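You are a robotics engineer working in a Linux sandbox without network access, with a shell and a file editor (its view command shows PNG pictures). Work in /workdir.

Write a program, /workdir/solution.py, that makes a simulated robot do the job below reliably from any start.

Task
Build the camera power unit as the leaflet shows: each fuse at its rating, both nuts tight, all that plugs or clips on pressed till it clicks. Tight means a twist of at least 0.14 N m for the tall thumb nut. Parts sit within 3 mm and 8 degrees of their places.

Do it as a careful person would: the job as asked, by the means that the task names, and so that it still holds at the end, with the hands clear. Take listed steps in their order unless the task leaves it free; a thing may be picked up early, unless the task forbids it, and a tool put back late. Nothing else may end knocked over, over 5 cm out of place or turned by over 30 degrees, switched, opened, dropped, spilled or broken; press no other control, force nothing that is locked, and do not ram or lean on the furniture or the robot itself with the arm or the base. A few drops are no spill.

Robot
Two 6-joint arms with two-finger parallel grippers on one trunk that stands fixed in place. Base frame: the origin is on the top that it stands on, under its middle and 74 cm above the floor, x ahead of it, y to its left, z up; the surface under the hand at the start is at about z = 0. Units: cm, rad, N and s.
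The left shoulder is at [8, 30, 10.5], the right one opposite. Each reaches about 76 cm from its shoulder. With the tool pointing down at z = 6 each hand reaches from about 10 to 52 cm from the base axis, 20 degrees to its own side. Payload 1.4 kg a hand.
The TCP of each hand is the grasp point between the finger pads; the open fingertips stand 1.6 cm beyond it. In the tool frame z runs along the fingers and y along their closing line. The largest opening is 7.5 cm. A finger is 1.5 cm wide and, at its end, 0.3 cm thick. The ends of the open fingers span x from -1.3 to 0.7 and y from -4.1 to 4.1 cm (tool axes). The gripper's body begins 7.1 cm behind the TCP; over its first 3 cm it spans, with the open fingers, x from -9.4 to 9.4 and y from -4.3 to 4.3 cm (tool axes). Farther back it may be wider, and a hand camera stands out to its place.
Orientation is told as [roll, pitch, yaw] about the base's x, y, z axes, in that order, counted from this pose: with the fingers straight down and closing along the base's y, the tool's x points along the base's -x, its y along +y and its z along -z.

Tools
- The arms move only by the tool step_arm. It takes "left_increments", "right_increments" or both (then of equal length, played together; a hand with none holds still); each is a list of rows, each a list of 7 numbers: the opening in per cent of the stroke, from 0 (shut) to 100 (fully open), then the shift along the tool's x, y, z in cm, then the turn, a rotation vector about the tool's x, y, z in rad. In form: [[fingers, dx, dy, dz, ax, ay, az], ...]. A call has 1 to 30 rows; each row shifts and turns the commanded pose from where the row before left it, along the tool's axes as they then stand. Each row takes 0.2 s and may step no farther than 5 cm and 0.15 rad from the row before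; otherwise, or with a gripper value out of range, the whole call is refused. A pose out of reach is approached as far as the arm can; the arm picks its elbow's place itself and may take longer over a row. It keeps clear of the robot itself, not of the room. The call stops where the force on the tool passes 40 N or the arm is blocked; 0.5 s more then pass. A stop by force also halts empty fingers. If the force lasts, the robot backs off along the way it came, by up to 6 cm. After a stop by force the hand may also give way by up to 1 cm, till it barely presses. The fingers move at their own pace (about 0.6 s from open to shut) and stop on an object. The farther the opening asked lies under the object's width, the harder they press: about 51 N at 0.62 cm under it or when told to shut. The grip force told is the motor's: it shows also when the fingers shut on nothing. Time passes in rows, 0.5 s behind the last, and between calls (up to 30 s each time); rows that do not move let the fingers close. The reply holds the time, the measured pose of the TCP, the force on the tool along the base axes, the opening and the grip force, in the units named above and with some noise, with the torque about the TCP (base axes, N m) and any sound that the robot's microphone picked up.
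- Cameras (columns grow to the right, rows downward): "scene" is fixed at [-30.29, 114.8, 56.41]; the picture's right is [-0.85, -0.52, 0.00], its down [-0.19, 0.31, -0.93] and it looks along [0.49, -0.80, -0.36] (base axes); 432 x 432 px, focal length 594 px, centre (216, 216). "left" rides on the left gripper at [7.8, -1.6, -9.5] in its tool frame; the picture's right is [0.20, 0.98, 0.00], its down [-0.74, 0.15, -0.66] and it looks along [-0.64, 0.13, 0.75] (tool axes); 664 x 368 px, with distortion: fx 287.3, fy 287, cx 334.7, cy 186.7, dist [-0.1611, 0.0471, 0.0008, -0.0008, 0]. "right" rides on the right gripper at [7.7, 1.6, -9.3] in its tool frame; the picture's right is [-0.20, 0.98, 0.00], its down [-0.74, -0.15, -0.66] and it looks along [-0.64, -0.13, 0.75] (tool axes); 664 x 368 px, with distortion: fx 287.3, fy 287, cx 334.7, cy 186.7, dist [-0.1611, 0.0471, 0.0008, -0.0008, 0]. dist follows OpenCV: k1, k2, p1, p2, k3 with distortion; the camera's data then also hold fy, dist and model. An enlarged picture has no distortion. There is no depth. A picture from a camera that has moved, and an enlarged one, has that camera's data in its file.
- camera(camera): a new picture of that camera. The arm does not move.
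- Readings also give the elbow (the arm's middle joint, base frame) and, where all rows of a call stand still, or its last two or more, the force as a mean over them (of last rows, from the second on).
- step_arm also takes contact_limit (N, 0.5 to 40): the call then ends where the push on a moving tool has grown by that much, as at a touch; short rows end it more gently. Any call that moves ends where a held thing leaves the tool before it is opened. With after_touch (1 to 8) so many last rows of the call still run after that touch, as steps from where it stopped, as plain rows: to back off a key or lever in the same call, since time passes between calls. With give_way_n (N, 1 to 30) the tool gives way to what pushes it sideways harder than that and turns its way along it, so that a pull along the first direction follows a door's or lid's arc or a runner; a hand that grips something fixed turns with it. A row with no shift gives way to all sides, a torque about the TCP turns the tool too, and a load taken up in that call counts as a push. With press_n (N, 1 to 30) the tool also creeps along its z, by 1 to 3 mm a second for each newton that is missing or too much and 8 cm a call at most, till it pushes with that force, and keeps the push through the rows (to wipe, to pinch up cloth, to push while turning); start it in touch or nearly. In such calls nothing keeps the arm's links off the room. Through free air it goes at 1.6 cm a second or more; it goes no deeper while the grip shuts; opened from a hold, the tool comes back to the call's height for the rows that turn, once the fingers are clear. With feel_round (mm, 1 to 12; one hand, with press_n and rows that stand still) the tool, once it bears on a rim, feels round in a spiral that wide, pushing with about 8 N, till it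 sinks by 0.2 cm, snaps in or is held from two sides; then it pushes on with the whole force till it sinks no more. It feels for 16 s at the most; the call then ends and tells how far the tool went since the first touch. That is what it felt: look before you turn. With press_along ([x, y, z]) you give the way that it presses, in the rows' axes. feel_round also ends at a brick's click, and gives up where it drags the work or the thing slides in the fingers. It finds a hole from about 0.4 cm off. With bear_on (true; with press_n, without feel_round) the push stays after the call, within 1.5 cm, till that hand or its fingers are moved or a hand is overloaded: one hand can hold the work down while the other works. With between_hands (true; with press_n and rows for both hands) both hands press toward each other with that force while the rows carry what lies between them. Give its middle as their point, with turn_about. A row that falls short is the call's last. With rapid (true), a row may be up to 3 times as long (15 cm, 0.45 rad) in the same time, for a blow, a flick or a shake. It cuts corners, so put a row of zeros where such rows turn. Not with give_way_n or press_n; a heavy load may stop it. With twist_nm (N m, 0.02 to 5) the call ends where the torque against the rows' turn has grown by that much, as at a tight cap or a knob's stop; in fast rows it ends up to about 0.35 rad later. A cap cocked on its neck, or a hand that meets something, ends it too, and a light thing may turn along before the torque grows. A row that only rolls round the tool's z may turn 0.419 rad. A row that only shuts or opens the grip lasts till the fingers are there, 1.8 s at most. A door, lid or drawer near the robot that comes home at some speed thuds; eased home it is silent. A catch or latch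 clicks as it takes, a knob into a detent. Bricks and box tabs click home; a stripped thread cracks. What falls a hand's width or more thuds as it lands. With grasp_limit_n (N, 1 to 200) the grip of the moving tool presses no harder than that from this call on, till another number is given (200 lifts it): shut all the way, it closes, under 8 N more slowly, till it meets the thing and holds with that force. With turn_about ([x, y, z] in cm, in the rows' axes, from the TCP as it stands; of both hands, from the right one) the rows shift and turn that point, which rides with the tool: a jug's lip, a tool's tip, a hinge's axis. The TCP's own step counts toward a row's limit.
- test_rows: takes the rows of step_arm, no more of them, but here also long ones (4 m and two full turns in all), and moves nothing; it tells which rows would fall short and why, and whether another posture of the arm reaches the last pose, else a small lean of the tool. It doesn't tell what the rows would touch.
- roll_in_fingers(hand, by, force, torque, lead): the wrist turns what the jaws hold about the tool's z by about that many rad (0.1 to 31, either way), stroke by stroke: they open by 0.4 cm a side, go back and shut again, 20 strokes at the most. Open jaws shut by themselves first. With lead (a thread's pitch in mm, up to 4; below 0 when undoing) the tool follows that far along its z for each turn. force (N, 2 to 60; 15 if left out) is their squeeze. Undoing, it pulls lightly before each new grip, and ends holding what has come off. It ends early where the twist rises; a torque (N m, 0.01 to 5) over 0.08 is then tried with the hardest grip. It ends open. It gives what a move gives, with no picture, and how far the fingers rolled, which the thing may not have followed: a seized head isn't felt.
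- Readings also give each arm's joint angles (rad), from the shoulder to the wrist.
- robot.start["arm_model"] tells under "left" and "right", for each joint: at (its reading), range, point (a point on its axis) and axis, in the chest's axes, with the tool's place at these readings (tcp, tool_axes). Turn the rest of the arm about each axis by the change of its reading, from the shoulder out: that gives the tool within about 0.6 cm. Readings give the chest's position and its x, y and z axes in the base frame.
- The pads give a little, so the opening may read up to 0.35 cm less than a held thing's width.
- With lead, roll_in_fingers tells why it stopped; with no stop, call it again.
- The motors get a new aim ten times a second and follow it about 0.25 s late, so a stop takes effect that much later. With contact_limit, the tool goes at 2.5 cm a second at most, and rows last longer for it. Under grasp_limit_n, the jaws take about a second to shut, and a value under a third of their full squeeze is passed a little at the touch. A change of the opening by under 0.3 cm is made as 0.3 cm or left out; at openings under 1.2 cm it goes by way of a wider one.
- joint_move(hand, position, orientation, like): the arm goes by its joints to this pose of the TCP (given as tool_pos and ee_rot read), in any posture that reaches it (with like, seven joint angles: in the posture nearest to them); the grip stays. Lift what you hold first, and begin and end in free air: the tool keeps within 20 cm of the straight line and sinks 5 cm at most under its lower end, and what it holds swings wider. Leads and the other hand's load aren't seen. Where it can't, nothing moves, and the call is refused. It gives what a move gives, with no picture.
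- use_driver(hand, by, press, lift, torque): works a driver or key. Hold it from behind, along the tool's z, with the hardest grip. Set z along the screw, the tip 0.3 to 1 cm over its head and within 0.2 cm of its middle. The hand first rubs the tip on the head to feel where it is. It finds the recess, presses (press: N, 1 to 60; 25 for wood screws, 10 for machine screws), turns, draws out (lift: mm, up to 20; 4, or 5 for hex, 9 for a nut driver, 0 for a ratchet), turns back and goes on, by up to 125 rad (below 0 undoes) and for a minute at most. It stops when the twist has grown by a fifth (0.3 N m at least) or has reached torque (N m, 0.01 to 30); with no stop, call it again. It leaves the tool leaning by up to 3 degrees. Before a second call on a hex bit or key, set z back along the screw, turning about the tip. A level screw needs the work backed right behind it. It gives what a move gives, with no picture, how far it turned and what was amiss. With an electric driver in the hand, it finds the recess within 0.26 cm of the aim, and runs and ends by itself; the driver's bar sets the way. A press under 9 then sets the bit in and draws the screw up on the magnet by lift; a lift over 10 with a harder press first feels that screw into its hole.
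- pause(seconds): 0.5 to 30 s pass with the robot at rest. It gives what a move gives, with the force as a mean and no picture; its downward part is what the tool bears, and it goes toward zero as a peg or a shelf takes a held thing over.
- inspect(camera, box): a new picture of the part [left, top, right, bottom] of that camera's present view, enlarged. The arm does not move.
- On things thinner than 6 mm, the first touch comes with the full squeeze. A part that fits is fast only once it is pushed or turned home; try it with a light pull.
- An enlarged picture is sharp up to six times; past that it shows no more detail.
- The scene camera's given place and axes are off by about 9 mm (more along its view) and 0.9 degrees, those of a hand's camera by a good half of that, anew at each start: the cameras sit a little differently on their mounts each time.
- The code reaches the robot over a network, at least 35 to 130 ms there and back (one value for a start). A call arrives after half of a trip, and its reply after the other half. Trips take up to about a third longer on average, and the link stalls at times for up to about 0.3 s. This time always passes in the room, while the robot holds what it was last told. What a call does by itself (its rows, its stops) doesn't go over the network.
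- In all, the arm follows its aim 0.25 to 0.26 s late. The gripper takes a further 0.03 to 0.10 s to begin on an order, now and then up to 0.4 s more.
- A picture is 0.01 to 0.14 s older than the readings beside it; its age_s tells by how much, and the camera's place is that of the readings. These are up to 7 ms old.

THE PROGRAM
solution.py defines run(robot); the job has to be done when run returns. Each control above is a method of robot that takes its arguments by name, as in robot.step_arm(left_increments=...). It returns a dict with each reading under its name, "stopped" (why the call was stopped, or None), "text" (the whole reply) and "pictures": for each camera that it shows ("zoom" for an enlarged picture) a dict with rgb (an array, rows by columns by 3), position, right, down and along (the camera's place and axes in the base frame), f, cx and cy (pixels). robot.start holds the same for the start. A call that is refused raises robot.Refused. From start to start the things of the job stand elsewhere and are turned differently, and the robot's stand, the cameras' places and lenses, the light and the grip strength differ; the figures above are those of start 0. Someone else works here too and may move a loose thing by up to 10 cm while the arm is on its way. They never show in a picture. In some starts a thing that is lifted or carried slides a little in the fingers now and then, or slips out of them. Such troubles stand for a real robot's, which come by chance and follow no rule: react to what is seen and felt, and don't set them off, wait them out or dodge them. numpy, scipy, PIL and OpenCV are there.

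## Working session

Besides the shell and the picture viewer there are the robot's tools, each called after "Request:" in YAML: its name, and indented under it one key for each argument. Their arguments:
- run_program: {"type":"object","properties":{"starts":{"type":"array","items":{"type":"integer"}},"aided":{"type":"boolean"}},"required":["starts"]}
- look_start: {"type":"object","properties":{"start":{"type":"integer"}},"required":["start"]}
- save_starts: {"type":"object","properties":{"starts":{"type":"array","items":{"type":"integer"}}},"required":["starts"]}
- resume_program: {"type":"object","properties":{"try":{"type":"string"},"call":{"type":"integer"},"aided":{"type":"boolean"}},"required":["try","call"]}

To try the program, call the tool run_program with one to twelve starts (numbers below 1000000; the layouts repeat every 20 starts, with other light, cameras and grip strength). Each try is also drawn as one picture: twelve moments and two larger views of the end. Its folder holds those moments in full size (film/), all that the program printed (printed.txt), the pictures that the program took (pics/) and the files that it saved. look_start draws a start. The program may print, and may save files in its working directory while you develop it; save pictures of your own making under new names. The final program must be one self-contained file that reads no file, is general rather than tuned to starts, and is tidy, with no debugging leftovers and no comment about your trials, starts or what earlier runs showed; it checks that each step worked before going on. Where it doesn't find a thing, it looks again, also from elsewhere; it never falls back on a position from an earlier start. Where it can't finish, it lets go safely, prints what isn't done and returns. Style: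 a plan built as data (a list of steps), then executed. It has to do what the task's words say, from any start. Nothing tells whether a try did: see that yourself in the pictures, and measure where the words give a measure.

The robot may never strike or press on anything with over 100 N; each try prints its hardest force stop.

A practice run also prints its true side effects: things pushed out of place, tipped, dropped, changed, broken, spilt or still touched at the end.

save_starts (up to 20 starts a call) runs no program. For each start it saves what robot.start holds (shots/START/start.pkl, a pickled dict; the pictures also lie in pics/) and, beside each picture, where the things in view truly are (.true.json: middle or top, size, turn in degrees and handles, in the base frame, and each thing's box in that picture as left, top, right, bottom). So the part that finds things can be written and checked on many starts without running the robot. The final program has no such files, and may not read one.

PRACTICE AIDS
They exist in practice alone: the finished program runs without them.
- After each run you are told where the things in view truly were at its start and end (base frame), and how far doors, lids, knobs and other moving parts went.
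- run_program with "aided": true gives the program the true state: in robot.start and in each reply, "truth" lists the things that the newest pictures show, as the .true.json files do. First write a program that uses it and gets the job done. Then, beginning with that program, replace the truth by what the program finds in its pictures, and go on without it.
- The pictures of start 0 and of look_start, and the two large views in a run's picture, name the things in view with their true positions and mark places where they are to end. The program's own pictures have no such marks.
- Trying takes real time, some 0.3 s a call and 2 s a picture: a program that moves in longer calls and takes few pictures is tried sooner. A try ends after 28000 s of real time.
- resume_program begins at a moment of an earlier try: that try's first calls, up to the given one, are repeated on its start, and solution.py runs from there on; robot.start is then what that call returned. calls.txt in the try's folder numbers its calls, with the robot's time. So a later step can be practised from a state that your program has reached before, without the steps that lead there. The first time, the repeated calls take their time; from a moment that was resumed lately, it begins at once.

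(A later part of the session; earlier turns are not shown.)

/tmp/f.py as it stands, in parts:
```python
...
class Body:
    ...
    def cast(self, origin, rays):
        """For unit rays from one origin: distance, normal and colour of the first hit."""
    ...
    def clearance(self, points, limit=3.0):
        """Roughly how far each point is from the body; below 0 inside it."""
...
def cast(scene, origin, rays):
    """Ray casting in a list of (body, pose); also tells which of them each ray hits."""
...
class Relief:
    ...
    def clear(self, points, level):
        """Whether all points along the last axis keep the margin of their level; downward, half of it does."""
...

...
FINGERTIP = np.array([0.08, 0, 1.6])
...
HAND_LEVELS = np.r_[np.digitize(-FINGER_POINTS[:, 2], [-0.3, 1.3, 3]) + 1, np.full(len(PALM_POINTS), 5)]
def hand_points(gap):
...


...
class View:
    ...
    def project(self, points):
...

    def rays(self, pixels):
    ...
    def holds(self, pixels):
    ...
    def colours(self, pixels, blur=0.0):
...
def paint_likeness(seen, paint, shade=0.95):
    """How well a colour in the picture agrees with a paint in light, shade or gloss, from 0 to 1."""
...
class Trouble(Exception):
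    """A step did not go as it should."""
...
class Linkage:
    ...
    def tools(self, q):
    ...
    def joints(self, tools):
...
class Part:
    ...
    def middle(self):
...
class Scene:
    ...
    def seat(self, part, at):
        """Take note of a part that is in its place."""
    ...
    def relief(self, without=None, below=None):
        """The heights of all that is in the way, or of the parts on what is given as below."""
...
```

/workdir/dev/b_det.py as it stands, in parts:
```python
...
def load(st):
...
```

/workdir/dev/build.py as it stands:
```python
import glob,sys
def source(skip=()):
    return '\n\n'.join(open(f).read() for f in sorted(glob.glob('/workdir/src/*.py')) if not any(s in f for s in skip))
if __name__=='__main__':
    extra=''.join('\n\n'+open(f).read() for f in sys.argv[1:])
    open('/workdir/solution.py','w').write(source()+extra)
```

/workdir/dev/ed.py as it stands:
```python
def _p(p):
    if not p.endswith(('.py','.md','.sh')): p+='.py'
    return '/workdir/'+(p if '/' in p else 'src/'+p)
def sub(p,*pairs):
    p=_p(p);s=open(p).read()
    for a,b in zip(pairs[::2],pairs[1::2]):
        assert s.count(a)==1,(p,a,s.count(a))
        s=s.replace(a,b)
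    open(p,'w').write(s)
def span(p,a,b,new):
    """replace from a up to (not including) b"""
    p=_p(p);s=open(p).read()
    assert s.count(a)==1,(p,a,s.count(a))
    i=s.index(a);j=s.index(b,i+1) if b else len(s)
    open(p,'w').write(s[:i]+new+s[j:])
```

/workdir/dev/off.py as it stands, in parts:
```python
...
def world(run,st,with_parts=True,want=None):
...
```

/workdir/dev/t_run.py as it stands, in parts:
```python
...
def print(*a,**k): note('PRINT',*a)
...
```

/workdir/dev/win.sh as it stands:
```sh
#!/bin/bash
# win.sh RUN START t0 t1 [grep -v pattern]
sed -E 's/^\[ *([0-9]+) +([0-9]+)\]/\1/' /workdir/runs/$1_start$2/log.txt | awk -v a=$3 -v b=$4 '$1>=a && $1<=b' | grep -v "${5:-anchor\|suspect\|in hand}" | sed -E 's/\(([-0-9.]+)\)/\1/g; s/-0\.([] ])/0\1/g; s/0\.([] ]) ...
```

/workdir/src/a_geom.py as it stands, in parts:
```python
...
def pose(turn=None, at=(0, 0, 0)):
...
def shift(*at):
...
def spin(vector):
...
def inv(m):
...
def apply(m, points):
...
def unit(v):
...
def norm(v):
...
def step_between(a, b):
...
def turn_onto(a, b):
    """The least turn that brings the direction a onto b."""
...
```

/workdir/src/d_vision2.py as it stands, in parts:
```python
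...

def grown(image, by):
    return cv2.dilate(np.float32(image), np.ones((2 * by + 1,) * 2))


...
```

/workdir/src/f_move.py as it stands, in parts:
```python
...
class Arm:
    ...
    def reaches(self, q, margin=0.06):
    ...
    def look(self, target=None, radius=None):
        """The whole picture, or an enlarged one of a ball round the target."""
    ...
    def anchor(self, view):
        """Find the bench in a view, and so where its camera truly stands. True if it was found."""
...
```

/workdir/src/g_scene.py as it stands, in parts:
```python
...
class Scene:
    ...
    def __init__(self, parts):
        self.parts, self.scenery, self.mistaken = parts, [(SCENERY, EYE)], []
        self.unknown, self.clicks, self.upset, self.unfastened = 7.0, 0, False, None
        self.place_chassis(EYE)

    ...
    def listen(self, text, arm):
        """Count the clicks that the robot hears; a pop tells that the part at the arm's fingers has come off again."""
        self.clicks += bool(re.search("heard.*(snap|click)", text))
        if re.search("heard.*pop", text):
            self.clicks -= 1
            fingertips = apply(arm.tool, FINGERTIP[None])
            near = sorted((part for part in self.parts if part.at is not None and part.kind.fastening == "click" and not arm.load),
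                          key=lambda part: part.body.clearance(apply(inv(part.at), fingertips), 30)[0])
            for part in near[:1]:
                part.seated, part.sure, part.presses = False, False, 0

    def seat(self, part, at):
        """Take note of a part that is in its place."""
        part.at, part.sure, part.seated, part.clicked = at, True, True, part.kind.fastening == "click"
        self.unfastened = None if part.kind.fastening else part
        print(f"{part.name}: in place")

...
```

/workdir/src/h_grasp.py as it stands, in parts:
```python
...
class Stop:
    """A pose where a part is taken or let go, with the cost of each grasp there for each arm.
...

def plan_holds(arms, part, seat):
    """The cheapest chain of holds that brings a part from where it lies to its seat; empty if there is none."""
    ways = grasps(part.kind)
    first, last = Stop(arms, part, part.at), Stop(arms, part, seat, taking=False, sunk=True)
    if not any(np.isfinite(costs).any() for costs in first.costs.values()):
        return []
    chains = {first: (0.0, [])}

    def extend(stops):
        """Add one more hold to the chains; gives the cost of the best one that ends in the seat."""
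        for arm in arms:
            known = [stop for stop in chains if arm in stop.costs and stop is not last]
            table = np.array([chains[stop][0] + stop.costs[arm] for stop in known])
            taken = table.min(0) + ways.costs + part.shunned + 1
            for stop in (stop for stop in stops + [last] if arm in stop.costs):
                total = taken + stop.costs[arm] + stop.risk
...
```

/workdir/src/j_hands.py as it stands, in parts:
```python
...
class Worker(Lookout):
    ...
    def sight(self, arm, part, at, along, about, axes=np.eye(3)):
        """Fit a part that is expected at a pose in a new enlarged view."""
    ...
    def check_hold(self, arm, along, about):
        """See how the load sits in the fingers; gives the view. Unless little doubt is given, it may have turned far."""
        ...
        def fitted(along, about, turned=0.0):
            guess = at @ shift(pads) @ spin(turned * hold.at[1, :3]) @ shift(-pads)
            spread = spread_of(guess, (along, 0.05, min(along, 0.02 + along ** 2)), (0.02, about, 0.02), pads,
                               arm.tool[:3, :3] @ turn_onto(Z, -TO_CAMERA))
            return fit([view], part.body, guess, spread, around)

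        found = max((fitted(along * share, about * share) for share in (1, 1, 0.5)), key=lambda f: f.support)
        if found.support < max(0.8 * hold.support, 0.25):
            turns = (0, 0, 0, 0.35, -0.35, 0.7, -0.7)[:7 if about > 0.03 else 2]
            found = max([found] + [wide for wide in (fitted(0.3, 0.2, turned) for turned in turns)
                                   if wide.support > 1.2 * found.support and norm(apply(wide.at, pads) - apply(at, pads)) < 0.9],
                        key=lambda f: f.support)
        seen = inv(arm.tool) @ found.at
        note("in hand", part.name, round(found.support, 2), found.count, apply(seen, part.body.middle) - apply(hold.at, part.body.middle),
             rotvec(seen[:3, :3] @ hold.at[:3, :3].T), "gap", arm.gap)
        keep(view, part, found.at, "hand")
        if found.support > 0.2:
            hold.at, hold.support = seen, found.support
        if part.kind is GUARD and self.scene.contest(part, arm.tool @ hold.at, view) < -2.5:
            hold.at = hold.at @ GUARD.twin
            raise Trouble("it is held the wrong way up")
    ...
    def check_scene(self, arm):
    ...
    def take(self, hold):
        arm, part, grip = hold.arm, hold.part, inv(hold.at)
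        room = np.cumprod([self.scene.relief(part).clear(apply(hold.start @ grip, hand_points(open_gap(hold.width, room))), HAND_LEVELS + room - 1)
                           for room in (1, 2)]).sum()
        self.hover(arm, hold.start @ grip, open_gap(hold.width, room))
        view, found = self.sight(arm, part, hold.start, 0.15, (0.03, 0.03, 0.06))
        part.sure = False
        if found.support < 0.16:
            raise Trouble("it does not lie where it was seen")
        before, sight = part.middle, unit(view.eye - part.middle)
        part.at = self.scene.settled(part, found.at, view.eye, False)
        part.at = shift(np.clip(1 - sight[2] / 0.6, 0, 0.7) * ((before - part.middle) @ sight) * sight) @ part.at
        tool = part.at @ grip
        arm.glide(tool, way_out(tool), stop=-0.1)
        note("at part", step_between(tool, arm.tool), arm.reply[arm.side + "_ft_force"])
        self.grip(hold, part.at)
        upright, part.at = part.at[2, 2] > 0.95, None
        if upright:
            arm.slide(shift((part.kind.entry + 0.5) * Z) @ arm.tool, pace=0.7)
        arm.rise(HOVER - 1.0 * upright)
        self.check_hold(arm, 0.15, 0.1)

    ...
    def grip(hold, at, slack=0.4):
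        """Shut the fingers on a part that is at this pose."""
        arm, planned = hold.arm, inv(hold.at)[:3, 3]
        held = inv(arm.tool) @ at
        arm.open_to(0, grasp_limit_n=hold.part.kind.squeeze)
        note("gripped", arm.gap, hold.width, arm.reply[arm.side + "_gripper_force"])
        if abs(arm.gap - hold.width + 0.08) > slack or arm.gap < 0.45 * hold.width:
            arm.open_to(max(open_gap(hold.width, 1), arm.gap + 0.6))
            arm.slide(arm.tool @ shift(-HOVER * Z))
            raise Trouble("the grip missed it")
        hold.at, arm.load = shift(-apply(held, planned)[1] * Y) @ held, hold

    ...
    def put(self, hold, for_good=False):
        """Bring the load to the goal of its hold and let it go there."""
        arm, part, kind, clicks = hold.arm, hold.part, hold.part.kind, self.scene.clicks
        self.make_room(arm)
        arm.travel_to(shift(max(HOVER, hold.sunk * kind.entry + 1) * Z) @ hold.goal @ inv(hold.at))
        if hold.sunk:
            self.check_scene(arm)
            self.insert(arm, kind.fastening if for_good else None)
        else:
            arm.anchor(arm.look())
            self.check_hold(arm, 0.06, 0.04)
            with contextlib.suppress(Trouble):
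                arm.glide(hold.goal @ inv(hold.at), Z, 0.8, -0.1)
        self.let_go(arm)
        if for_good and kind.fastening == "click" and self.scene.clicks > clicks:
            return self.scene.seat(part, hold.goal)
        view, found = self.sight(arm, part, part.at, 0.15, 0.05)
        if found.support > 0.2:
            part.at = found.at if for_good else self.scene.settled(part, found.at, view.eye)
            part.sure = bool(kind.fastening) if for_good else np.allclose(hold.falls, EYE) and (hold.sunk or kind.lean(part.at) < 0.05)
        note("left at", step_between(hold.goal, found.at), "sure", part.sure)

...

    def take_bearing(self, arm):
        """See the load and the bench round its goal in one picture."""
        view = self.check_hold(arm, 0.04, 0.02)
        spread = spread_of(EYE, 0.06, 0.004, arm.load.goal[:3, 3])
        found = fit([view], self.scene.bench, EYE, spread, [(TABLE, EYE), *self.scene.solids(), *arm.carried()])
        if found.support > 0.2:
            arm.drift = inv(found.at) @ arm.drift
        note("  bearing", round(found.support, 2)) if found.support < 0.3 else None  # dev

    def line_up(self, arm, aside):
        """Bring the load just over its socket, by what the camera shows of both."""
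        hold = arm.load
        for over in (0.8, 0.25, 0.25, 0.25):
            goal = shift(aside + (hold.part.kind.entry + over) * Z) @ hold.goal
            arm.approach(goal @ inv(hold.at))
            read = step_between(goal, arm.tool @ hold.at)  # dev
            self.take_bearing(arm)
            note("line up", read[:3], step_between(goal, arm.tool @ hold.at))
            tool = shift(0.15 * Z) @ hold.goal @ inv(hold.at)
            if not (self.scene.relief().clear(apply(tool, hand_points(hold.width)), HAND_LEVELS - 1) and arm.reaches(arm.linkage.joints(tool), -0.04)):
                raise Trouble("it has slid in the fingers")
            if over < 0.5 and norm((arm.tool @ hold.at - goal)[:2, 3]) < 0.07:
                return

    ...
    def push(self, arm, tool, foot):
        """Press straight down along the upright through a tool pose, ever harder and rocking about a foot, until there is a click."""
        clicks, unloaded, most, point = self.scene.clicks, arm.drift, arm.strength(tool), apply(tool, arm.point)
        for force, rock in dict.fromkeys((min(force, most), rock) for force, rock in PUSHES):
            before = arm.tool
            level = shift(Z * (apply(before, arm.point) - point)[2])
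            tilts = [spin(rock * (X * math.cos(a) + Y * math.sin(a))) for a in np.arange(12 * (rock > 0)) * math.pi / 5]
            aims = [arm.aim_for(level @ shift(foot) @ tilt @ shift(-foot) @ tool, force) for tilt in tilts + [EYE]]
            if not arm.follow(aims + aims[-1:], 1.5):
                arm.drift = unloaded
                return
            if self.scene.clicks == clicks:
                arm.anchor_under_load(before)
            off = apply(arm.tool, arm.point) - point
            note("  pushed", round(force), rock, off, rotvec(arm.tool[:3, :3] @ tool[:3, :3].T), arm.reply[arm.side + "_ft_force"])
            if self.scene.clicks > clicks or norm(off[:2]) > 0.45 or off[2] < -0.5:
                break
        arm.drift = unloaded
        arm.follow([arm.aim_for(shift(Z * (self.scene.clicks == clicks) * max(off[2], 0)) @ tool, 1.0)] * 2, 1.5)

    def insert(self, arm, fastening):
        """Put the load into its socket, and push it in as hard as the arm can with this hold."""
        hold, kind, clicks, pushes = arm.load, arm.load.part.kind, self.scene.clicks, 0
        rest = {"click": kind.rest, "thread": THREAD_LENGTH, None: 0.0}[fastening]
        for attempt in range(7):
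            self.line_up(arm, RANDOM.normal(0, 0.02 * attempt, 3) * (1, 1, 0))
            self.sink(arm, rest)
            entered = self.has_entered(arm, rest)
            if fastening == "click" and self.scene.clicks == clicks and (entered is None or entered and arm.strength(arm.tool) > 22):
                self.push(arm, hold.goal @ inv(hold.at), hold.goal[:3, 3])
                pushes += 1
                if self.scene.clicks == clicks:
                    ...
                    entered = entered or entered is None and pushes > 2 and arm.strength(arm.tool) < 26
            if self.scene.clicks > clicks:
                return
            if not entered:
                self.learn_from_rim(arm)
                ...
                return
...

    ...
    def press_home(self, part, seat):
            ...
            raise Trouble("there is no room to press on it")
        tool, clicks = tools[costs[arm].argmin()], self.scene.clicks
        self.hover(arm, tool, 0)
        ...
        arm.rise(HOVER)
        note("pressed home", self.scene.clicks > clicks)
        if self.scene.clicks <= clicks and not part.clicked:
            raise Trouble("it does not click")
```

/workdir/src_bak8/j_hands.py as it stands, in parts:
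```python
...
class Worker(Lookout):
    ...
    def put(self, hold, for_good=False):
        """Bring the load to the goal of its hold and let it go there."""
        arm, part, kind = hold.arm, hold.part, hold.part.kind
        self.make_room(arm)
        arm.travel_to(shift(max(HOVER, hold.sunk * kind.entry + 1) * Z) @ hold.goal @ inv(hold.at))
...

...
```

```bash
cd /workdir/dev; cat > e8.py <<'E'
from ed import *
sub('g_scene','''        self.unknown, self.clicks, self.upset, self.unfastened = 7.0, 0, False, None''','''        self.unknown, self.snapped, self.upset, self.unfastened = 7.0, False, False, None''',
'''        self.unfastened = None if part.kind.fastening else part
''','''        self.snapped, self.unfastened = False, None if part.kind.fastening else part
''')
span('g_scene','''        """Count the clicks''','''    def seat(''','''        """A click tells that the part at work is home; a pop, that it or a part near the arm's fingers has come off again."""
        for sound in re.findall("snap|click|pop", " ".join(re.findall("heard.*", text))):
            self.snapped = sound != "pop"
            gaps = {part: part.body.clearance(apply(inv(part.at) @ arm.tool, FINGERTIP[None]), 30)[0]
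                    for part in self.parts if sound == "pop" and part.at is not None and part.kind.fastening == "click"}
            if min(gaps.values(), default=np.inf) < (2.5 if arm.load else 10):
                part = min(gaps, key=gaps.get)
                part.seated, part.sure, part.presses = False, False, 0

''')
sub('j_hands',
'''        arm, part, kind, clicks = hold.arm, hold.part, hold.part.kind, self.scene.clicks
''','''        arm, part, kind = hold.arm, hold.part, hold.part.kind
''',
'''        if hold.sunk:
            self.check_scene(arm)
            self.insert(arm, kind.fastening if for_good else None)
        else:
            arm.anchor(arm.look())
            self.check_hold(arm, 0.06, 0.04)
            with''','''        self.check_scene(arm) if hold.sunk else arm.anchor(arm.look())
        self.check_hold(arm, 0.06, 0.04)
        self.check_room(arm)
        if hold.sunk:
            self.insert(arm, kind.fastening if for_good else None)
        else:
            with''',
'''and self.scene.clicks > clicks:
            return self.scene.seat''','''and self.scene.snapped:
            return self.scene.seat''',
'''            tool = shift(0.15 * Z) @ hold.goal @ inv(hold.at)
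            if not (self.scene.relief().clear(apply(tool, hand_points(hold.width)), HAND_LEVELS - 1) and arm.reaches(arm.linkage.joints(tool), -0.04)):
                raise Trouble("it has slid in the fingers")
''','''            self.check_room(arm)
''',
'''    def take_bearing(self, arm):''','''    def check_room(self, arm):
        """Make sure that the hand still has room at the goal, as the load now sits in it."""
        hold = arm.load
        tool = shift(0.2 * Z) @ hold.goal @ inv(hold.at)
        fits = self.scene.relief().clear(apply(tool, hand_points(hold.width)), np.maximum(HAND_LEVELS - 2, 0))
        if not fits or not arm.reaches(arm.linkage.joints(tool), -0.06) or norm(step_between(arm.tool, tool)[3:]) > 0.45:
            raise Trouble("it has slid in the fingers")

    def take_bearing(self, arm):''',
'''        clicks, unloaded, most, point = self.scene.clicks, arm.drift,''','''        unloaded, most, point = arm.drift,''',
'''            if self.scene.clicks == clicks:
                arm.anchor_under''','''            if not self.scene.snapped:
                arm.anchor_under''',
'''            if self.scene.clicks > clicks or norm''','''            if self.scene.snapped or norm''',
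'''Z * (self.scene.clicks == clicks) * max''','''Z * (not self.scene.snapped) * max''',
'''        hold, kind, clicks, pushes = arm.load, arm.load.part.kind, self.scene.clicks, 0''','''        hold, kind, pushes = arm.load, arm.load.part.kind, 0''',
'''and self.scene.clicks == clicks and (entered''','''and not self.scene.snapped and (entered''',
'''                if self.scene.clicks == clicks:
                    entered''','''                if not self.scene.snapped:
                    entered''',
'''            if self.scene.clicks > clicks:
                return
''','''            if self.scene.snapped:
                return
''',
'''        tool, clicks = tools[costs[arm].argmin()], self.scene.clicks''','''        tool = tools[costs[arm].argmin()]''',
'''"pressed home", self.scene.clicks > clicks''','''"pressed home", self.scene.snapped''',
'''        if self.scene.clicks <= clicks and not part.clicked:''','''        if not self.scene.snapped and not part.clicked:''',
# skewed taking
'''        view, found = self.sight(arm, part, hold.start, 0.15, (0.03, 0.03, 0.06))
        part.sure = False
''','''        lying = max(part.at @ part.kind.alike, key=lambda at: (at * hold.start)[:3, :3].sum())
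        view, found = self.sight(arm, part, lying, 0.15, (0.03, 0.03, 0.06))
        part.sure, self.scene.snapped = False, False
''',
'''        tool = part.at @ grip
''','''        tool = part.at @ inv(lying) @ hold.start @ grip
''',
'''        arm, planned = hold.arm, inv(hold.at)[:3, 3]
        held = inv(arm.tool) @ at
''','''        arm, planned, held = hold.arm, inv(hold.at)[:3, 3], inv(hold.arm.tool) @ at
        held = shift(0.6 * Z) @ pose(turn_onto(held[:3, :3] @ hold.at[1, :3], Y)) @ shift(-0.6 * Z) @ held
''',
'''        """Shut the fingers on a part that is at this pose."""''','''        """Shut the fingers on a part that is at this pose; they square it up and draw it to their middle."""''',
# in-hand refit
'''            found = max([found] + [wide for wide in (fitted(0.3, 0.2, turned) for turned in turns)
                                   if wide.support > 1.2 * found.support and norm(apply(wide.at, pads) - apply(at, pads)) < 0.9],
                        key=lambda f: f.support)
''','''            rivals = [found] + [wide for wide in (fitted(0.3, 0.2, turned) for turned in turns)
                                if norm(apply(wide.at, pads) - apply(at, pads)) < 0.9]
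            found = max(rivals, key=lambda f: f.support * f.count ** 0.5 * (0.05 + painted_share(view, part.body, f.at)) ** 2
                        * (1.3 if f is rivals[0] else 1))
''')
sub('d_vision2','''def grown(image, by):''','''def painted_share(view, body, at):
    """How much of a body at this pose shows its paint, be it in deep shade."""
    outline = view.project(apply(at, body.corners))
    pixels = np.stack(np.meshgrid(*np.linspace(outline.min(0), outline.max(0), 30).T), -1).reshape(-1, 2)
    _, _, paint, which = cast([(body, at), *view.own], view.eye, view.rays(pixels))
    shown = (which == 0) & view.holds(pixels)
    return paint_likeness(view.colours(pixels), paint, 1.6)[shown].sum() / (shown.sum() + 3)


def grown(image, by):''')
sub('h_grasp','''def plan_holds(arms, part, seat):''','''def askew(arms, part):
    """A part's pose and, if it lies far off, the poses into which the fingers tip it when they reach for it from nearer by."""
    way = min(((part.middle - arm.linkage.foot[:3, 3]) * (1, 1, 0) for arm in arms), key=norm)
    top = part.middle * (1, 1, 0) + Z * max(apply(part.at, part.body.corners)[:, 2].max() - 1, part.middle[2])
    return [shift(top) @ spin(angle * np.cross(unit(way), Z)) @ shift(-top) @ part.at
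            for angle in (0, 0.15, 0.3, 0.45)[:4 if norm(way) > 38 else 1]]


def plan_holds(arms, part, seat):''',
'''    first, last = Stop(arms, part, part.at), Stop(arms, part, seat, taking=False, sunk=True)
    if not any(np.isfinite(costs).any() for costs in first.costs.values()):
        return []
    chains = {first: (0.0, [])}
''','''    for first in (Stop(arms, part, at) for at in askew(arms, part)):
        if any(np.isfinite(costs).any() for costs in first.costs.values()):
            break
    else:
        return []
    chains, last = {first: (0.0, [])}, Stop(arms, part, seat, taking=False, sunk=True)
''')
E
python3 e8.py; cat sol.py | head -20; grep -n "view.own" ../src/j_hands.py ../src/f_move.py | cut -c1-150; cat > x1.py <<'E'
from off import *
import sol
sol.note=print
w,V,D=world(30,406)
for p,at in zip(w.scene.parts,D['stock']): p.at=at
p=[p for p in w.scene.parts if p.name=='supply module'][0]
for at in (p.at,D['parts'][9][1]):
  p.at=at;print(p.middle)
  for at in askew(w.arms,p):
    s=Stop(w.arms,p,at);print([(np.isfinite(c).sum(),c.min()) for c in s.costs.values()])
  H=plan_holds(w.arms,p,shift(4.6,5.7,1.5))
  for h in H: print(h.arm.side,(h.start@inv(h.at)).round(2)[:3],h.sunk,inv(h.at)[:3,3])
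E
python3 x1.py
```

```text
import os;os.environ["OPENBLAS_NUM_THREADS"]="1";os.environ["OMP_NUM_THREADS"]="1"
import glob as _g
for _f in sorted(_g.glob('/workdir/src/*.py')):
    exec(compile(open(_f).read(),_f,'exec'),globals())
import pickle,json,sys,time
np.set_printoptions(precision=3,suppress=True,linewidth=200)
../src/j_hands.py:109:        view.own = [own for own in view.own if own[0] is not part.body]
../src/j_hands.py:247:        view.own = [giver.hand_solid(False), *giver.carried()]
../src/f_move.py:298:        view.arm, view.q, view.own = self, self.q, [self.hand_solid(False), *self.other.solids()]
../src/f_move.py:306:        _, normal, colour, which = cast([*self.scene.ground, (SCENERY, EYE), *self.scene.solids(), *view.own, *self.carried()],
../src/f_move.py:333:        self.scene.watch(view, view.own + self.carried())
../src/f_move.py:349:        view.at, view.own = mount, []
[17.271 30.304  2.046]
[(np.int64(0), np.float64(inf)), (np.int64(0), np.float64(inf))]
[(np.int64(0), np.float64(inf)), (np.int64(0), np.float64(inf))]
[(np.int64(82), np.float64(0.940026605045154)), (np.int64(0), np.float64(inf))]
[(np.int64(208), np.float64(0.1325954233049823)), (np.int64(0), np.float64(inf))]
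plan supply module (np.float64(4.35), [('l', True, 0.71, 0.72)])
left [[ 0.06 -1.    0.05 17.51]
 [-0.99 -0.05  0.14 30.65]
 [-0.14 -0.06 -0.99  2.85]] True [ 0.    -0.35   2.162]
[20.434 30.358  1.4  ]
[(np.int64(0), np.float64(inf)), (np.int64(0), np.float64(inf))]
[(np.int64(16), np.float64(0.9020629948323116)), (np.int64(0), np.float64(inf))]
[(np.int64(57), np.float64(0.2568316204212877)), (np.int64(0), np.float64(inf))]
[(np.int64(92), np.float64(0.16949170099802727)), (np.int64(0), np.float64(inf))]
plan supply module (np.float64(4.7), [('l', False, 0.87, 0.87), ('l', True, 0.51, 0.51)])
left [[ 0.14 -0.98  0.17 20.35]
 [-0.98 -0.16 -0.13 30.45]
 [ 0.15 -0.15 -0.98  2.29]] False [ 0.    -0.092  2.298]
left [[  0.46   0.87  -0.19 -18.99]
 [  0.8   -0.5   -0.33   1.02]
 [ -0.38   0.    -0.92   3.85]] True [0.    0.023 3.851]
```

```bash
cd /workdir; python3 dev/build.py dev/t_run.py dev/t_full.py && python3 -m pyflakes solution.py 2>/dev/null | head
```

```text
(no output)
```

Request:
run_program:
  starts: [502,503,504,506,507,508,509,511]

```text
start 502: the program ran to its end; ended at 1716 s after 1198 calls; force stops 0; side effects: none; picture: runs/031_start502/film.png
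truly, at the start (base frame, cm): supply module middle [38.6, 27.8, 2.3], turned 178.0 degrees; standby block battery middle [40.5, -17.0, 3.5], turned -90.0 degrees; purple blade fuse middle [27.3, 25.9, 1.2], turned 18.0 degrees; terminal block middle [14.6, 16.7, 0.6], turned 132.0 degrees; terminal block middle [19.6, 13.1, 1.1], turned -130.0 degrees; grey blade fuse middle [31.8, 19.1, 1.2], turned 39.0 degrees; terminal block middle [17.2, 8.6, 0.6], turned -158.0 degrees; orange blade fuse middle [31.0, 30.5, 1.9], turned -90.0 degrees; terminal block middle [43.8, -0.8, 1.5], turned -123.0 degrees; fuse guard middle [24.7, -27.2, 1.6], turned -80.0 degrees; plug-in relay middle [30.5, -15.5, 3.0], turned -90.0 degrees; round buzzer middle [33.7, -27.4, 1.9], turned 34.0 degrees; tamper contact middle [37.9, -21.7, 1.5], turned 0.0 degrees; tall thumb nut middle [43.8, 9.5, 1.8], turned -62.0 degrees; tall thumb nut middle [38.0, 20.0, 2.9], turned -90.0 degrees; battery clip middle [45.8, -28.7, 2.1], turned 26.0 degrees
truly, at the end (base frame, cm): supply module middle [36.1, 8.7, 2.9], turned -90.0 degrees; standby block battery middle [31.5, -6.3, 4.1], turned -90.0 degrees; terminal block middle [25.7, 3.0, 3.4], turned -91.0 degrees; terminal block middle [25.7, 13.2, 3.4], turned -90.0 degrees; terminal block middle [25.7, 6.4, 3.4], turned -89.0 degrees; terminal block middle [25.7, 9.8, 3.4], turned -90.0 degrees; fuse guard middle [29.5, 8.1, 3.6], turned 90.0 degrees; plug-in relay middle [26.0, -0.8, 4.3], turned -90.0 degrees; round buzzer middle [30.1, -0.8, 3.2], turned 21.0 degrees; tamper contact middle [36.5, -1.0, 2.9], turned -90.0 degrees; tall thumb nut middle [37.3, 3.6, 3.7], turned -144.0 degrees; tall thumb nut middle [37.3, 13.8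, 3.7], turned 170.0 degrees; battery clip middle [31.5, -6.4, 4.9], turned -90.0 degrees; orange t-shirt middle [41.1, 51.8, 4.5], its own corners (two of the hem, then the upper outer ends) [[45.5, 61.8, 0.2], [43.5, 58.5, 0.1], [37.1, 61.5, 3.0], [38.6, 61.6, 0.4]], the middle of its top edge [38.9, 45.9, 7.8], 13% lying open
[1716 3892] DONE supply module*1 10 A fuse*1 cpu 181 MB 553

start 503: the program ran to its end; ended at 1864 s after 1282 calls; force stops 1, the hardest at 45 N; side effects: none; picture: runs/031_start503/film.png
truly, at the start (base frame, cm): supply module middle [53.4, 26.7, 2.2], turned -172.0 degrees; standby block battery middle [45.5, -22.0, 3.5], turned -90.0 degrees; terminal block middle [13.3, 13.9, 0.6], turned 120.0 degrees; red blade fuse middle [37.4, 36.8, 0.3], turned -177.0 degrees; grey blade fuse middle [36.0, 16.5, 1.9], turned -90.0 degrees; terminal block middle [38.4, 22.0, 1.5], turned 101.0 degrees; orange blade fuse middle [27.7, 25.0, 1.2], turned -24.0 degrees; terminal block middle [48.5, 3.9, 1.5], turned 154.0 degrees; fuse guard middle [42.4, -37.8, 1.6], turned -161.0 degrees; plug-in relay middle [35.5, -20.5, 3.0], turned -90.0 degrees; round buzzer middle [42.2, -32.0, 1.9], turned -112.0 degrees; tamper contact middle [29.7, -44.0, 0.6], turned -25.0 degrees; tall thumb nut middle [49.0, 15.0, 2.9], turned -90.0 degrees; tall thumb nut middle [41.6, 15.9, 1.8], turned 28.0 degrees; battery clip middle [48.9, -29.6, 2.1], turned 105.0 degrees; orange t-shirt middle [46.1, 46.9, 4.6], its own corners (two of the hem, then the upper outer ends) [[50.5, 56.8, 0.2], [48.5, 53.5, 0.1], [42.1, 56.5, 3.0], [43.6, 56.6, 0.4]], the middle of its top edge [43.9, 41.0, 7.8], 12% lying open
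truly, at the end (base frame, cm): supply module middle [41.1, 3.7, 2.9], turned -90.0 degrees; standby block battery middle [36.5, -11.4, 4.1], turned -90.0 degrees; terminal block middle [30.7, 1.4, 3.4], turned -90.0 degrees; terminal block middle [30.7, 8.2, 3.4], turned -90.0 degrees; terminal block middle [30.7, 4.8, 3.4], turned -90.0 degrees; fuse guard middle [34.5, 3.1, 3.6], turned -90.0 degrees; round buzzer middle [35.1, -5.8, 3.2], turned -128.0 degrees; tamper contact middle [41.5, -6.0, 2.9], turned -90.0 degrees; tall thumb nut middle [42.3, -1.4, 3.7], turned -66.0 degrees; tall thumb nut middle [42.3, 8.8, 3.7], turned 83.0 degrees; battery clip middle [36.5, -11.4, 4.9], turned 91.0 degrees; orange t-shirt middle [46.1, 46.9, 4.5], its own corners (two of the hem, then the upper outer ends) [[50.5, 56.8, 0.2], [48.5, 53.5, 0.1], [42.1, 56.5, 3.0], [43.6, 56.6, 0.4]], the middle of its top edge [43.9, 41.0, 7.8], 12% lying open
[1864 4182] DONE thumb nut*1 cpu 189 MB 493

start 504: the program ran to its end; ended at 1927 s after 1286 calls; force stops 0; side effects: none; picture: runs/031_start504/film.png
truly, at the start (base frame, cm): supply module middle [48.1, 23.0, 2.3], turned -178.0 degrees; standby block battery middle [45.5, -22.0, 3.5], turned -90.0 degrees; purple blade fuse middle [36.0, 21.0, 1.9], turned -90.0 degrees; terminal block middle [20.0, 6.3, 0.6], turned -133.0 degrees; red blade fuse middle [36.9, 32.4, 1.2], turned -82.0 degrees; terminal block middle [18.5, 10.9, 0.6], turned -7.0 degrees; terminal block middle [24.4, 23.8, 0.9], turned 81.0 degrees; orange blade fuse middle [36.0, 25.5, 1.9], turned -90.0 degrees; terminal block middle [46.1, 16.0, 1.5], turned -27.0 degrees; fuse guard middle [29.0, -27.5, 2.4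], turned -90.0 degrees; plug-in relay middle [31.2, -18.3, 2.0], turned -85.0 degrees; round buzzer middle [41.6, -30.3, 1.9], turned 35.0 degrees; tamper contact middle [41.7, -43.8, 0.6], turned -93.0 degrees; tall thumb nut middle [49.8, 6.4, 1.8], turned 13.0 degrees; tall thumb nut middle [39.4, 17.7, 1.8], turned -87.0 degrees; battery clip middle [51.3, -32.8, 2.1], turned 146.0 degrees
truly, at the end (base frame, cm): supply module middle [41.2, 3.7, 2.9], turned -90.0 degrees; standby block battery middle [36.5, -11.4, 4.1], turned -90.0 degrees; terminal block middle [30.8, -2.0, 3.4], turned -90.0 degrees; terminal block middle [30.8, 1.4, 3.4], turned -90.0 degrees; terminal block middle [30.8, 8.2, 3.4], turned -90.0 degrees; terminal block middle [30.8, 4.8, 3.4], turned -91.0 degrees; fuse guard middle [34.6, 3.1, 3.6], turned 90.0 degrees; plug-in relay middle [31.0, -5.8, 4.3], turned -92.0 degrees; round buzzer middle [35.2, -5.8, 3.2], turned 19.0 degrees; tamper contact middle [41.6, -6.0, 2.9], turned -91.0 degrees; tall thumb nut middle [42.4, -1.4, 3.7], turned -127.0 degrees; tall thumb nut middle [42.4, 8.8, 3.7], turned 34.0 degrees; battery clip middle [36.6, -11.4, 4.9], turned 90.0 degrees; orange t-shirt middle [46.1, 46.8, 4.5], its own corners (two of the hem, then the upper outer ends) [[50.5, 56.8, 0.2], [48.5, 53.5, 0.1], [42.1, 56.5, 3.1], [43.6, 56.5, 0.4]], the middle of its top edge [43.9, 40.6, 7.5], 13% lying open
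[1927 4257] DONE buzzer*2 2 A fuse*1 cpu 202 MB 495

start 506: the program ran to its end; ended at 1895 s after 1282 calls; force stops 0; side effects: none; picture: runs/031_start506/film.png
truly, at the start (base frame, cm): supply module middle [53.6, 28.2, 2.1], turned 92.0 degrees; standby block battery middle [45.5, -22.0, 3.5], turned -90.0 degrees; terminal block middle [31.0, 34.0, 1.5], turned -29.0 degrees; red blade fuse middle [35.4, 33.7, 1.2], turned -15.0 degrees; terminal block middle [23.3, 18.0, 0.8], turned 124.0 degrees; grey blade fuse middle [40.5, 18.6, 1.2], turned -45.0 degrees; orange blade fuse middle [37.2, 27.6, 1.2], turned -167.0 degrees; terminal block middle [30.0, 16.5, 2.2], turned -90.0 degrees; fuse guard middle [29.4, -41.2, 1.3], turned -58.0 degrees; plug-in relay middle [49.0, -17.0, 2.0], turned 164.0 degrees; round buzzer middle [33.3, -30.1, 1.9], turned 149.0 degrees; tamper contact middle [39.2, -35.0, 1.5], turned 54.0 degrees; tall thumb nut middle [50.3, 14.3, 1.8], turned 3.0 degrees; tall thumb nut middle [45.1, 15.9, 1.8], turned 7.0 degrees; battery clip middle [47.5, -29.8, 2.1], turned -95.0 degrees; orange t-shirt middle [46.1, 46.9, 4.6], its own corners (two of the hem, then the upper outer ends) [[50.5, 56.8, 0.2], [48.5, 53.5, 0.1], [42.1, 56.5, 3.0], [43.6, 56.6, 0.4]], the middle of its top edge [43.9, 41.0, 7.8], 12% lying open
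truly, at the end (base frame, cm): supply module middle [41.0, 3.6, 2.9], turned -90.0 degrees; standby block battery middle [36.5, -11.4, 4.1], turned -90.0 degrees; terminal block middle [30.7, 8.2, 3.4], turned -89.0 degrees; terminal block middle [30.6, 4.8, 3.4], turned -91.0 degrees; terminal block middle [30.6, 1.4, 3.4], turned -90.0 degrees; terminal block middle [30.6, -2.0, 3.4], turned -91.0 degrees; fuse guard middle [34.4, 3.1, 3.6], turned -90.0 degrees; plug-in relay middle [30.9, -5.8, 4.3], turned -90.0 degrees; round buzzer middle [35.0, -5.8, 3.2], turned 66.0 degrees; tamper contact middle [41.4, -6.0, 2.9], turned -93.0 degrees; tall thumb nut middle [42.2, -1.4, 3.7], turned 161.0 degrees; tall thumb nut middle [42.3, 8.8, 3.7], turned 96.0 degrees; battery clip middle [36.4, -11.4, 4.9], turned -91.0 degrees; orange t-shirt middle [46.1, 46.9, 4.6], its own corners (two of the hem, then the upper outer ends) [[50.5, 56.8, 0.2], [48.5, 53.5, 0.1], [42.1, 56.5, 3.0], [43.6, 56.6, 0.4]], the middle of its top edge [43.9, 41.0, 7.8], 12% lying open
[1895 4007] DONE fuse guard*1 terminal block*1 5 A fuse*1 cpu 206 MB 553

start 507: the program ran to its end; ended at 1768 s after 1219 calls; force stops 0; side effects: none; picture: runs/031_start507/film.png
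truly, at the start (base frame, cm): supply module middle [50.1, 31.2, 2.3], turned 12.0 degrees; standby block battery middle [48.0, -18.8, 3.5], turned -17.0 degrees; purple blade fuse middle [33.1, 25.2, 1.2], turned 120.0 degrees; terminal block middle [32.9, 32.8, 1.5], turned 163.0 degrees; red blade fuse middle [38.3, 35.8, 1.2], turned -58.0 degrees; terminal block middle [20.4, 14.9, 0.6], turned 160.0 degrees; grey blade fuse middle [33.0, 21.6, 1.2], turned 22.0 degrees; terminal block middle [16.2, 27.2, 0.6], turned -49.0 degrees; orange blade fuse middle [36.0, 30.5, 1.9], turned -90.0 degrees; terminal block middle [50.1, 15.0, 1.5], turned 41.0 degrees; fuse guard middle [27.7, -32.4, 1.6], turned 86.0 degrees; plug-in relay middle [31.6, -16.2, 2.0], turned 102.0 degrees; round buzzer middle [32.2, -35.4, 1.0], turned -4.0 degrees; tamper contact middle [42.8, -29.9, 1.5], turned 9.0 degrees; tall thumb nut middle [49.0, 20.0, 2.9], turned -90.0 degrees; tall thumb nut middle [41.5, 22.4, 1.8], turned 57.0 degrees
truly, at the end (base frame, cm): supply module middle [41.2, 8.7, 2.9], turned -90.0 degrees; standby block battery middle [36.6, -6.3, 4.1], turned -90.0 degrees; terminal block middle [30.7, 9.8, 3.4], turned -90.0 degrees; terminal block middle [30.7, 6.4, 3.4], turned -88.0 degrees; terminal block middle [30.7, 3.0, 3.4], turned -91.0 degrees; terminal block middle [30.7, 13.2, 3.4], turned -89.0 degrees; fuse guard middle [34.5, 8.1, 3.6], turned -90.0 degrees; plug-in relay middle [31.0, -0.8, 4.3], turned -90.0 degrees; round buzzer middle [35.1, -0.8, 3.2], turned 43.0 degrees; tamper contact middle [41.5, -1.0, 2.9], turned -90.0 degrees; tall thumb nut middle [42.3, 3.6, 3.7], turned -128.0 degrees; tall thumb nut middle [42.3, 13.8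, 3.7], turned 70.0 degrees; battery clip middle [36.5, -6.4, 4.9], turned -90.0 degrees; orange t-shirt middle [46.1, 51.9, 4.6], its own corners (two of the hem, then the upper outer ends) [[50.5, 61.8, 0.2], [48.5, 58.5, 0.1], [42.1, 61.5, 3.0], [43.6, 61.6, 0.4]], the middle of its top edge [43.9, 46.0, 7.8], 12% lying open
[1768 3909] DONE buzzer*1 cpu 198 MB 514

start 508: the program ran to its end; ended at 2396 s after 1789 calls; force stops 3, the hardest at 47 N; side effects: none; picture: runs/031_start508/film.png
truly, at the start (base frame, cm): supply module middle [46.1, 32.1, 2.3], turned -180.0 degrees; standby block battery middle [49.3, -21.7, 3.5], turned -6.0 degrees; purple blade fuse middle [36.0, 21.0, 1.9], turned -90.0 degrees; terminal block middle [15.5, 12.5, 0.6], turned 102.0 degrees; red blade fuse middle [36.0, 30.0, 1.9], turned -90.0 degrees; terminal block middle [20.5, 13.8, 0.6], turned 154.0 degrees; grey blade fuse middle [32.8, 16.8, 1.2], turned 39.0 degrees; terminal block middle [27.2, 17.4, 1.5], turned -9.0 degrees; orange blade fuse middle [36.0, 25.5, 1.9], turned -90.0 degrees; terminal block middle [51.3, 3.9, 1.5], turned 89.0 degrees; fuse guard middle [28.8, -25.5, 1.6], turned 119.0 degrees; plug-in relay middle [50.7, -11.1, 2.0], turned -177.0 degrees; round buzzer middle [39.6, -40.4, 1.0], turned 178.0 degrees; tamper contact middle [25.8, -42.9, 0.6], turned -68.0 degrees; tall thumb nut middle [47.5, 2.2, 1.8], turned 161.0 degrees; tall thumb nut middle [45.5, 16.4, 1.8], turned 47.0 degrees
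truly, at the end (base frame, cm): supply module middle [41.1, 3.8, 2.9], turned -90.0 degrees; standby block battery middle [36.5, -11.3, 4.1], turned -90.0 degrees; terminal block middle [30.7, -1.9, 3.4], turned -91.0 degrees; terminal block middle [30.7, 1.5, 3.4], turned -91.0 degrees; terminal block middle [30.7, 8.3, 3.4], turned -90.0 degrees; terminal block middle [30.7, 4.9, 3.4], turned -90.0 degrees; fuse guard middle [34.5, 3.2, 3.6], turned -90.0 degrees; plug-in relay middle [31.0, -5.7, 4.3], turned -90.0 degrees; round buzzer middle [35.1, -5.7, 3.2], turned -160.0 degrees; tamper contact middle [41.5, -5.9, 2.9], turned -90.0 degrees; tall thumb nut middle [42.3, -1.3, 3.7], turned -131.0 degrees; tall thumb nut middle [42.3, 8.9, 3.7], turned 116.0 degrees; battery clip middle [36.5, -11.3, 4.9], turned -90.0 degrees; orange t-shirt middle [46.1, 46.6, 4.3], its own corners (two of the hem, then the upper outer ends) [[50.5, 56.8, 0.2], [48.5, 53.5, 0.1], [42.1, 56.5, 3.1], [43.6, 56.5, 0.4]], the middle of its top edge [43.9, 39.8, 6.5], 13% lying open
[2396 6182] DONE fuse guard*2 5 A fuse*4 cpu 228 MB 494

start 509: the program ran to its end; ended at 1611 s after 952 calls; force stops 0; side effects: none; picture: runs/031_start509/film.png
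truly, at the start (base frame, cm): supply module middle [49.3, 31.9, 2.3], turned -143.0 degrees; standby block battery middle [48.5, -17.6, 3.5], turned 8.0 degrees; purple blade fuse middle [38.5, 27.5, 1.2], turned -56.0 degrees; terminal block middle [30.0, 37.9, 1.5], turned -120.0 degrees; red blade fuse middle [36.0, 35.0, 1.9], turned -90.0 degrees; terminal block middle [18.8, 18.1, 0.6], turned -147.0 degrees; grey blade fuse middle [36.0, 21.5, 1.9], turned -90.0 degrees; terminal block middle [19.0, 9.5, 0.6], turned 145.0 degrees; orange blade fuse middle [32.8, 30.5, 1.2], turned -91.0 degrees; terminal block middle [41.0, 18.5, 1.5], turned 97.0 degrees; fuse guard middle [28.6, -35.0, 0.7], turned 178.0 degrees; plug-in relay middle [50.0, -1.7, 2.0], turned -120.0 degrees; round buzzer middle [42.0, -35.6, 1.4], turned 161.0 degrees; tamper contact middle [42.9, -37.7, 0.6], turned 45.0 degrees; tall thumb nut middle [49.6, 21.8, 1.8], turned 131.0 degrees; tall thumb nut middle [41.1, 22.9, 1.8], turned 19.0 degrees
truly, at the end (base frame, cm): supply module middle [41.0, 8.7, 2.9], turned -90.0 degrees; standby block battery middle [48.5, -17.6, 3.5], turned 8.0 degrees; purple blade fuse middle [38.5, 27.5, 1.2], turned -56.0 degrees; terminal block middle [30.0, 37.9, 1.5], turned -120.0 degrees; terminal block middle [18.8, 18.1, 0.6], turned -147.0 degrees; grey blade fuse middle [36.0, 21.5, 1.9], turned -90.0 degrees; terminal block middle [19.0, 9.5, 0.6], turned 145.0 degrees; terminal block middle [41.0, 18.5, 1.5], turned 97.0 degrees; fuse guard middle [28.6, -35.0, 0.7], turned 178.0 degrees; plug-in relay middle [31.0, -0.8, 4.3], turned -90.0 degrees; round buzzer middle [34.3, -42.5, 1.0], turned 153.0 degrees; tamper contact middle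 [42.9, -37.7, 0.6], turned 47.0 degrees; tall thumb nut middle [42.3, 13.9, 3.7], turned 175.0 degrees; tall thumb nut middle [42.3, 3.7, 3.7], turned 79.0 degrees; battery clip middle [48.3, -25.5, 2.1], turned 8.0 degrees; orange t-shirt middle [46.1, 51.9, 4.6], its own corners (two of the hem, then the upper outer ends) [[50.5, 61.8, 0.2], [48.5, 58.5, 0.1], [42.1, 61.5, 3.0], [43.6, 61.6, 0.4]], the middle of its top edge [43.9, 46.0, 7.8], 12% lying open
[1607 3104] FAILED the buzzer could not be brought to its place
[1610 3107] DONE buzzer*30 cpu 305 MB 403

start 511: the program ran to its end; ended at 1934 s after 1380 calls; force stops 0; side effects: none; picture: runs/031_start511/film.png
truly, at the start (base frame, cm): supply module middle [36.2, 24.2, 2.3], turned 71.0 degrees; standby block battery middle [40.5, -22.0, 3.5], turned -90.0 degrees; purple blade fuse middle [28.9, 27.5, 1.2], turned -7.0 degrees; terminal block middle [20.8, 23.2, 1.5], turned -114.0 degrees; red blade fuse middle [29.8, 34.7, 0.9], turned -150.0 degrees; grey blade fuse middle [31.9, 13.8, 1.2], turned -98.0 degrees; orange blade fuse middle [29.1, 29.8, 1.2], turned 175.0 degrees; terminal block middle [43.7, 8.6, 1.5], turned -174.0 degrees; fuse guard middle [23.3, -38.2, 1.6], turned 88.0 degrees; plug-in relay middle [26.9, -21.2, 2.0], turned -104.0 degrees; round buzzer middle [34.1, -41.2, 1.0], turned 15.0 degrees; tamper contact middle [35.5, -34.9, 1.5], turned -154.0 degrees; tall thumb nut middle [44.0, 15.0, 2.9], turned -90.0 degrees; tall thumb nut middle [38.0, 15.0, 2.9], turned -90.0 degrees; battery clip middle [47.2, -31.9, 1.9], turned 6.0 degrees; orange t-shirt middle [41.1, 46.9, 4.6], its own corners (two of the hem, then the upper outer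 ends) [[45.5, 56.8, 0.2], [43.5, 53.5, 0.1], [37.1, 56.5, 3.0], [38.6, 56.6, 0.4]], the middle of its top edge [38.9, 41.0, 7.8], 12% lying open
truly, at the end (base frame, cm): supply module middle [36.0, 3.7, 2.9], turned -90.0 degrees; standby block battery middle [31.5, -11.3, 4.1], turned -90.0 degrees; terminal block middle [25.7, 8.2, 3.4], turned -90.0 degrees; terminal block middle [25.7, -2.0, 3.4], turned -90.0 degrees; terminal block middle [25.7, 1.4, 3.4], turned -90.0 degrees; terminal block middle [25.7, 4.8, 3.4], turned -90.0 degrees; fuse guard middle [29.5, 3.1, 3.6], turned 91.0 degrees; plug-in relay middle [26.0, -5.8, 4.3], turned -91.0 degrees; round buzzer middle [30.1, -5.8, 3.2], turned 30.0 degrees; tamper contact middle [36.5, -6.0, 2.9], turned -90.0 degrees; tall thumb nut middle [37.3, -1.4, 3.7], turned 155.0 degrees; tall thumb nut middle [37.3, 8.8, 3.7], turned -174.0 degrees; battery clip middle [31.5, -11.4, 4.9], turned 90.0 degrees
[1934 4357] DONE fuse guard*1 10 A fuse*1 cpu 201 MB 472
```

```bash
cd /workdir; for s in 502 503 504 506 507 508 509 511; do echo "== $s snaps $(grep -c 'heard: snap' runs/031_start$s/log.txt) pops $(grep -c 'heard: pop' runs/031_start$s/log.txt) thud $(grep -c 'heard: thud' runs/031_start$s/log.txt)"; grep "PRINT\|passed its limit" runs/031_start$s/log.txt | grep -v "in place" | sed -E 's/\[ *([0-9]+) +[0-9]+\]( PRINT)?/\1/' | cut -c1-90 | tr '\n' ';'; echo; done
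```

```text
== 502 snaps 13 pops 0 thud 0
148 supply module: something has been moved;1070 10 A fuse: it does not click;
== 503 snaps 13 pops 0 thud 0
526 thumb nut: the left arm was stopped on its way: stopped in row 11 (left hand): the hel;1234 said left heard: snap | stopped in row 2 (left hand): the force on the tool passed it;
== 504 snaps 13 pops 0 thud 0
878 buzzer: it does not lie where it was seen;930 buzzer: it has slid in the fingers;1329 2 A fuse: the right arm was stopped on its way: stopped in row 3 (right hand): the he;
== 506 snaps 13 pops 0 thud 0
1394 fuse guard: something has been moved;1567 terminal block: it does not lie where it was seen;
== 507 snaps 13 pops 0 thud 0
815 buzzer: it does not lie where it was seen;
== 508 snaps 13 pops 0 thud 0
1070 said left heard: snap | stopped in row 4 (left hand): the force on the tool passed it;1200 said left stopped in row 3 (left hand): the force on the tool passed its limit at 46 ;1338 said left stopped in row 14 (left hand): the force on the tool passed its limit at 43;1366 5 A fuse: it does not click;1407 5 A fuse: it does not click;1433 5 A fuse: it slipped out of the fingers;1726 fuse guard: it does not go in;1861 fuse guard: it does not go in;
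== 509 snaps 1 pops 0 thud 0

== 511 snaps 13 pops 0 thud 0
1019 10 A fuse: it does not lie where it was seen;1441 fuse guard: it is held the wrong way up;
```

```bash
cd /workdir; W=120 dev/win.sh 031 509 700 1700 "anchor\|suspect\|in hand\|bear\|line up" | grep -n "" | sed -n '1,400p' | grep -A70 "===== buzzer" | cut -d: -f2- | cut -d- -f2- | head -75
```

```text
899 ===== buzzer call 495
902 examine buzzer [.72, .53, .45] [.66, .65, .55, .54] .11 .0
908 examine buzzer [1.06, 1.04, 1.02] [.63, .59, .55, .52] .04 .0
916 examine buzzer [.58, .5, .39] [.55, .49, .49, .49] .06 .0
935 examine buzzer [1.6, 1.5, 1.47] [1.47, 1.39, 1.32] 1.47 .92
935 plan buzzer False
935 with handover inf 0
38.63 1.45] [-4.04 -1.47 0] right
.08 -.05] [0 -.01 0]
.01 0 0] [9.5, -.4, 1.3]
.24
.98
966 plan buzzer False
966 with handover inf 0
40.87 1.01] [-2.16 .79 0] right
.12] [0 0 .02]
.01 -.04 .25 0 0 0] [2.5, -.7, .4]
.38
993 plan buzzer False
993 with handover inf 0
40.13 1.01] [-4.59 -2.65 0] right
.08 -.1 -.17] [ 0 0 -.01]
.18 .77 -.12 -.02 -.01 .01] [4.8, 1.4, 1.9]
.56
1.59 -42.56 1.01] [-1.77 -.31 0] right
.11 -.37] [ .02 -.01 0]
.3, .4]
.46
1033 plan buzzer False
1033 with handover inf 0
2.94 -42.88 1.01] [-1. -.84 0] right
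.27 -.18] [ .01 0 .01]
.2, .0]
.56
1056 plan buzzer False
1056 with handover inf 0
3.34 -43.48 1.01] [.65 1.13 0] right
.1 -.15] [-.01 -.01 0]
.06 -.29 .11 0 0 0] [1.6, -5.1, 2.0]
.28
.93
1084 plan buzzer False
1084 with handover inf 0
2.99 -43.06 1.01] [-1. -.84 0] right
.19 -.15] [ .01 0 0]
.15 .4 -.01 -.01 -.01 0] [3.8, .6, 1.1]
.5
3.25 -43.47 1.01] [.23 1.28 0] right
.06 -.19] [-.01 -.01 0]
.07 .24 0 .01 0] [3.4, -3.5, 4.9]
.38
1122 plan buzzer False
1122 with handover inf 0
2.89 -42.57 1.01] [-1.3 0 0] right
.02 .09 -.15] [0 0 0]
.21 -.16 .21 0 -.01 0] [-.7, 1.6, -.5]
1145 examine buzzer [2.05, 1.87, 1.6] [1.83, 1.82, 1.34] .49 .67
1145 plan buzzer False
1145 with handover inf 0
3.85 -42.42 1.01] [ .53 -1.46 0] right
.06 -.15] [0 0 -.01]
2.8, 2.2, -.1]
.25
1.02
1171 plan buzzer False
1171 with handover inf 0
3.63 -43.28 1.01] [ .44 -1.22 0] right
.02 -.11] [0 0 -.01]
1.7, .1, -.3]
.25
.8
```

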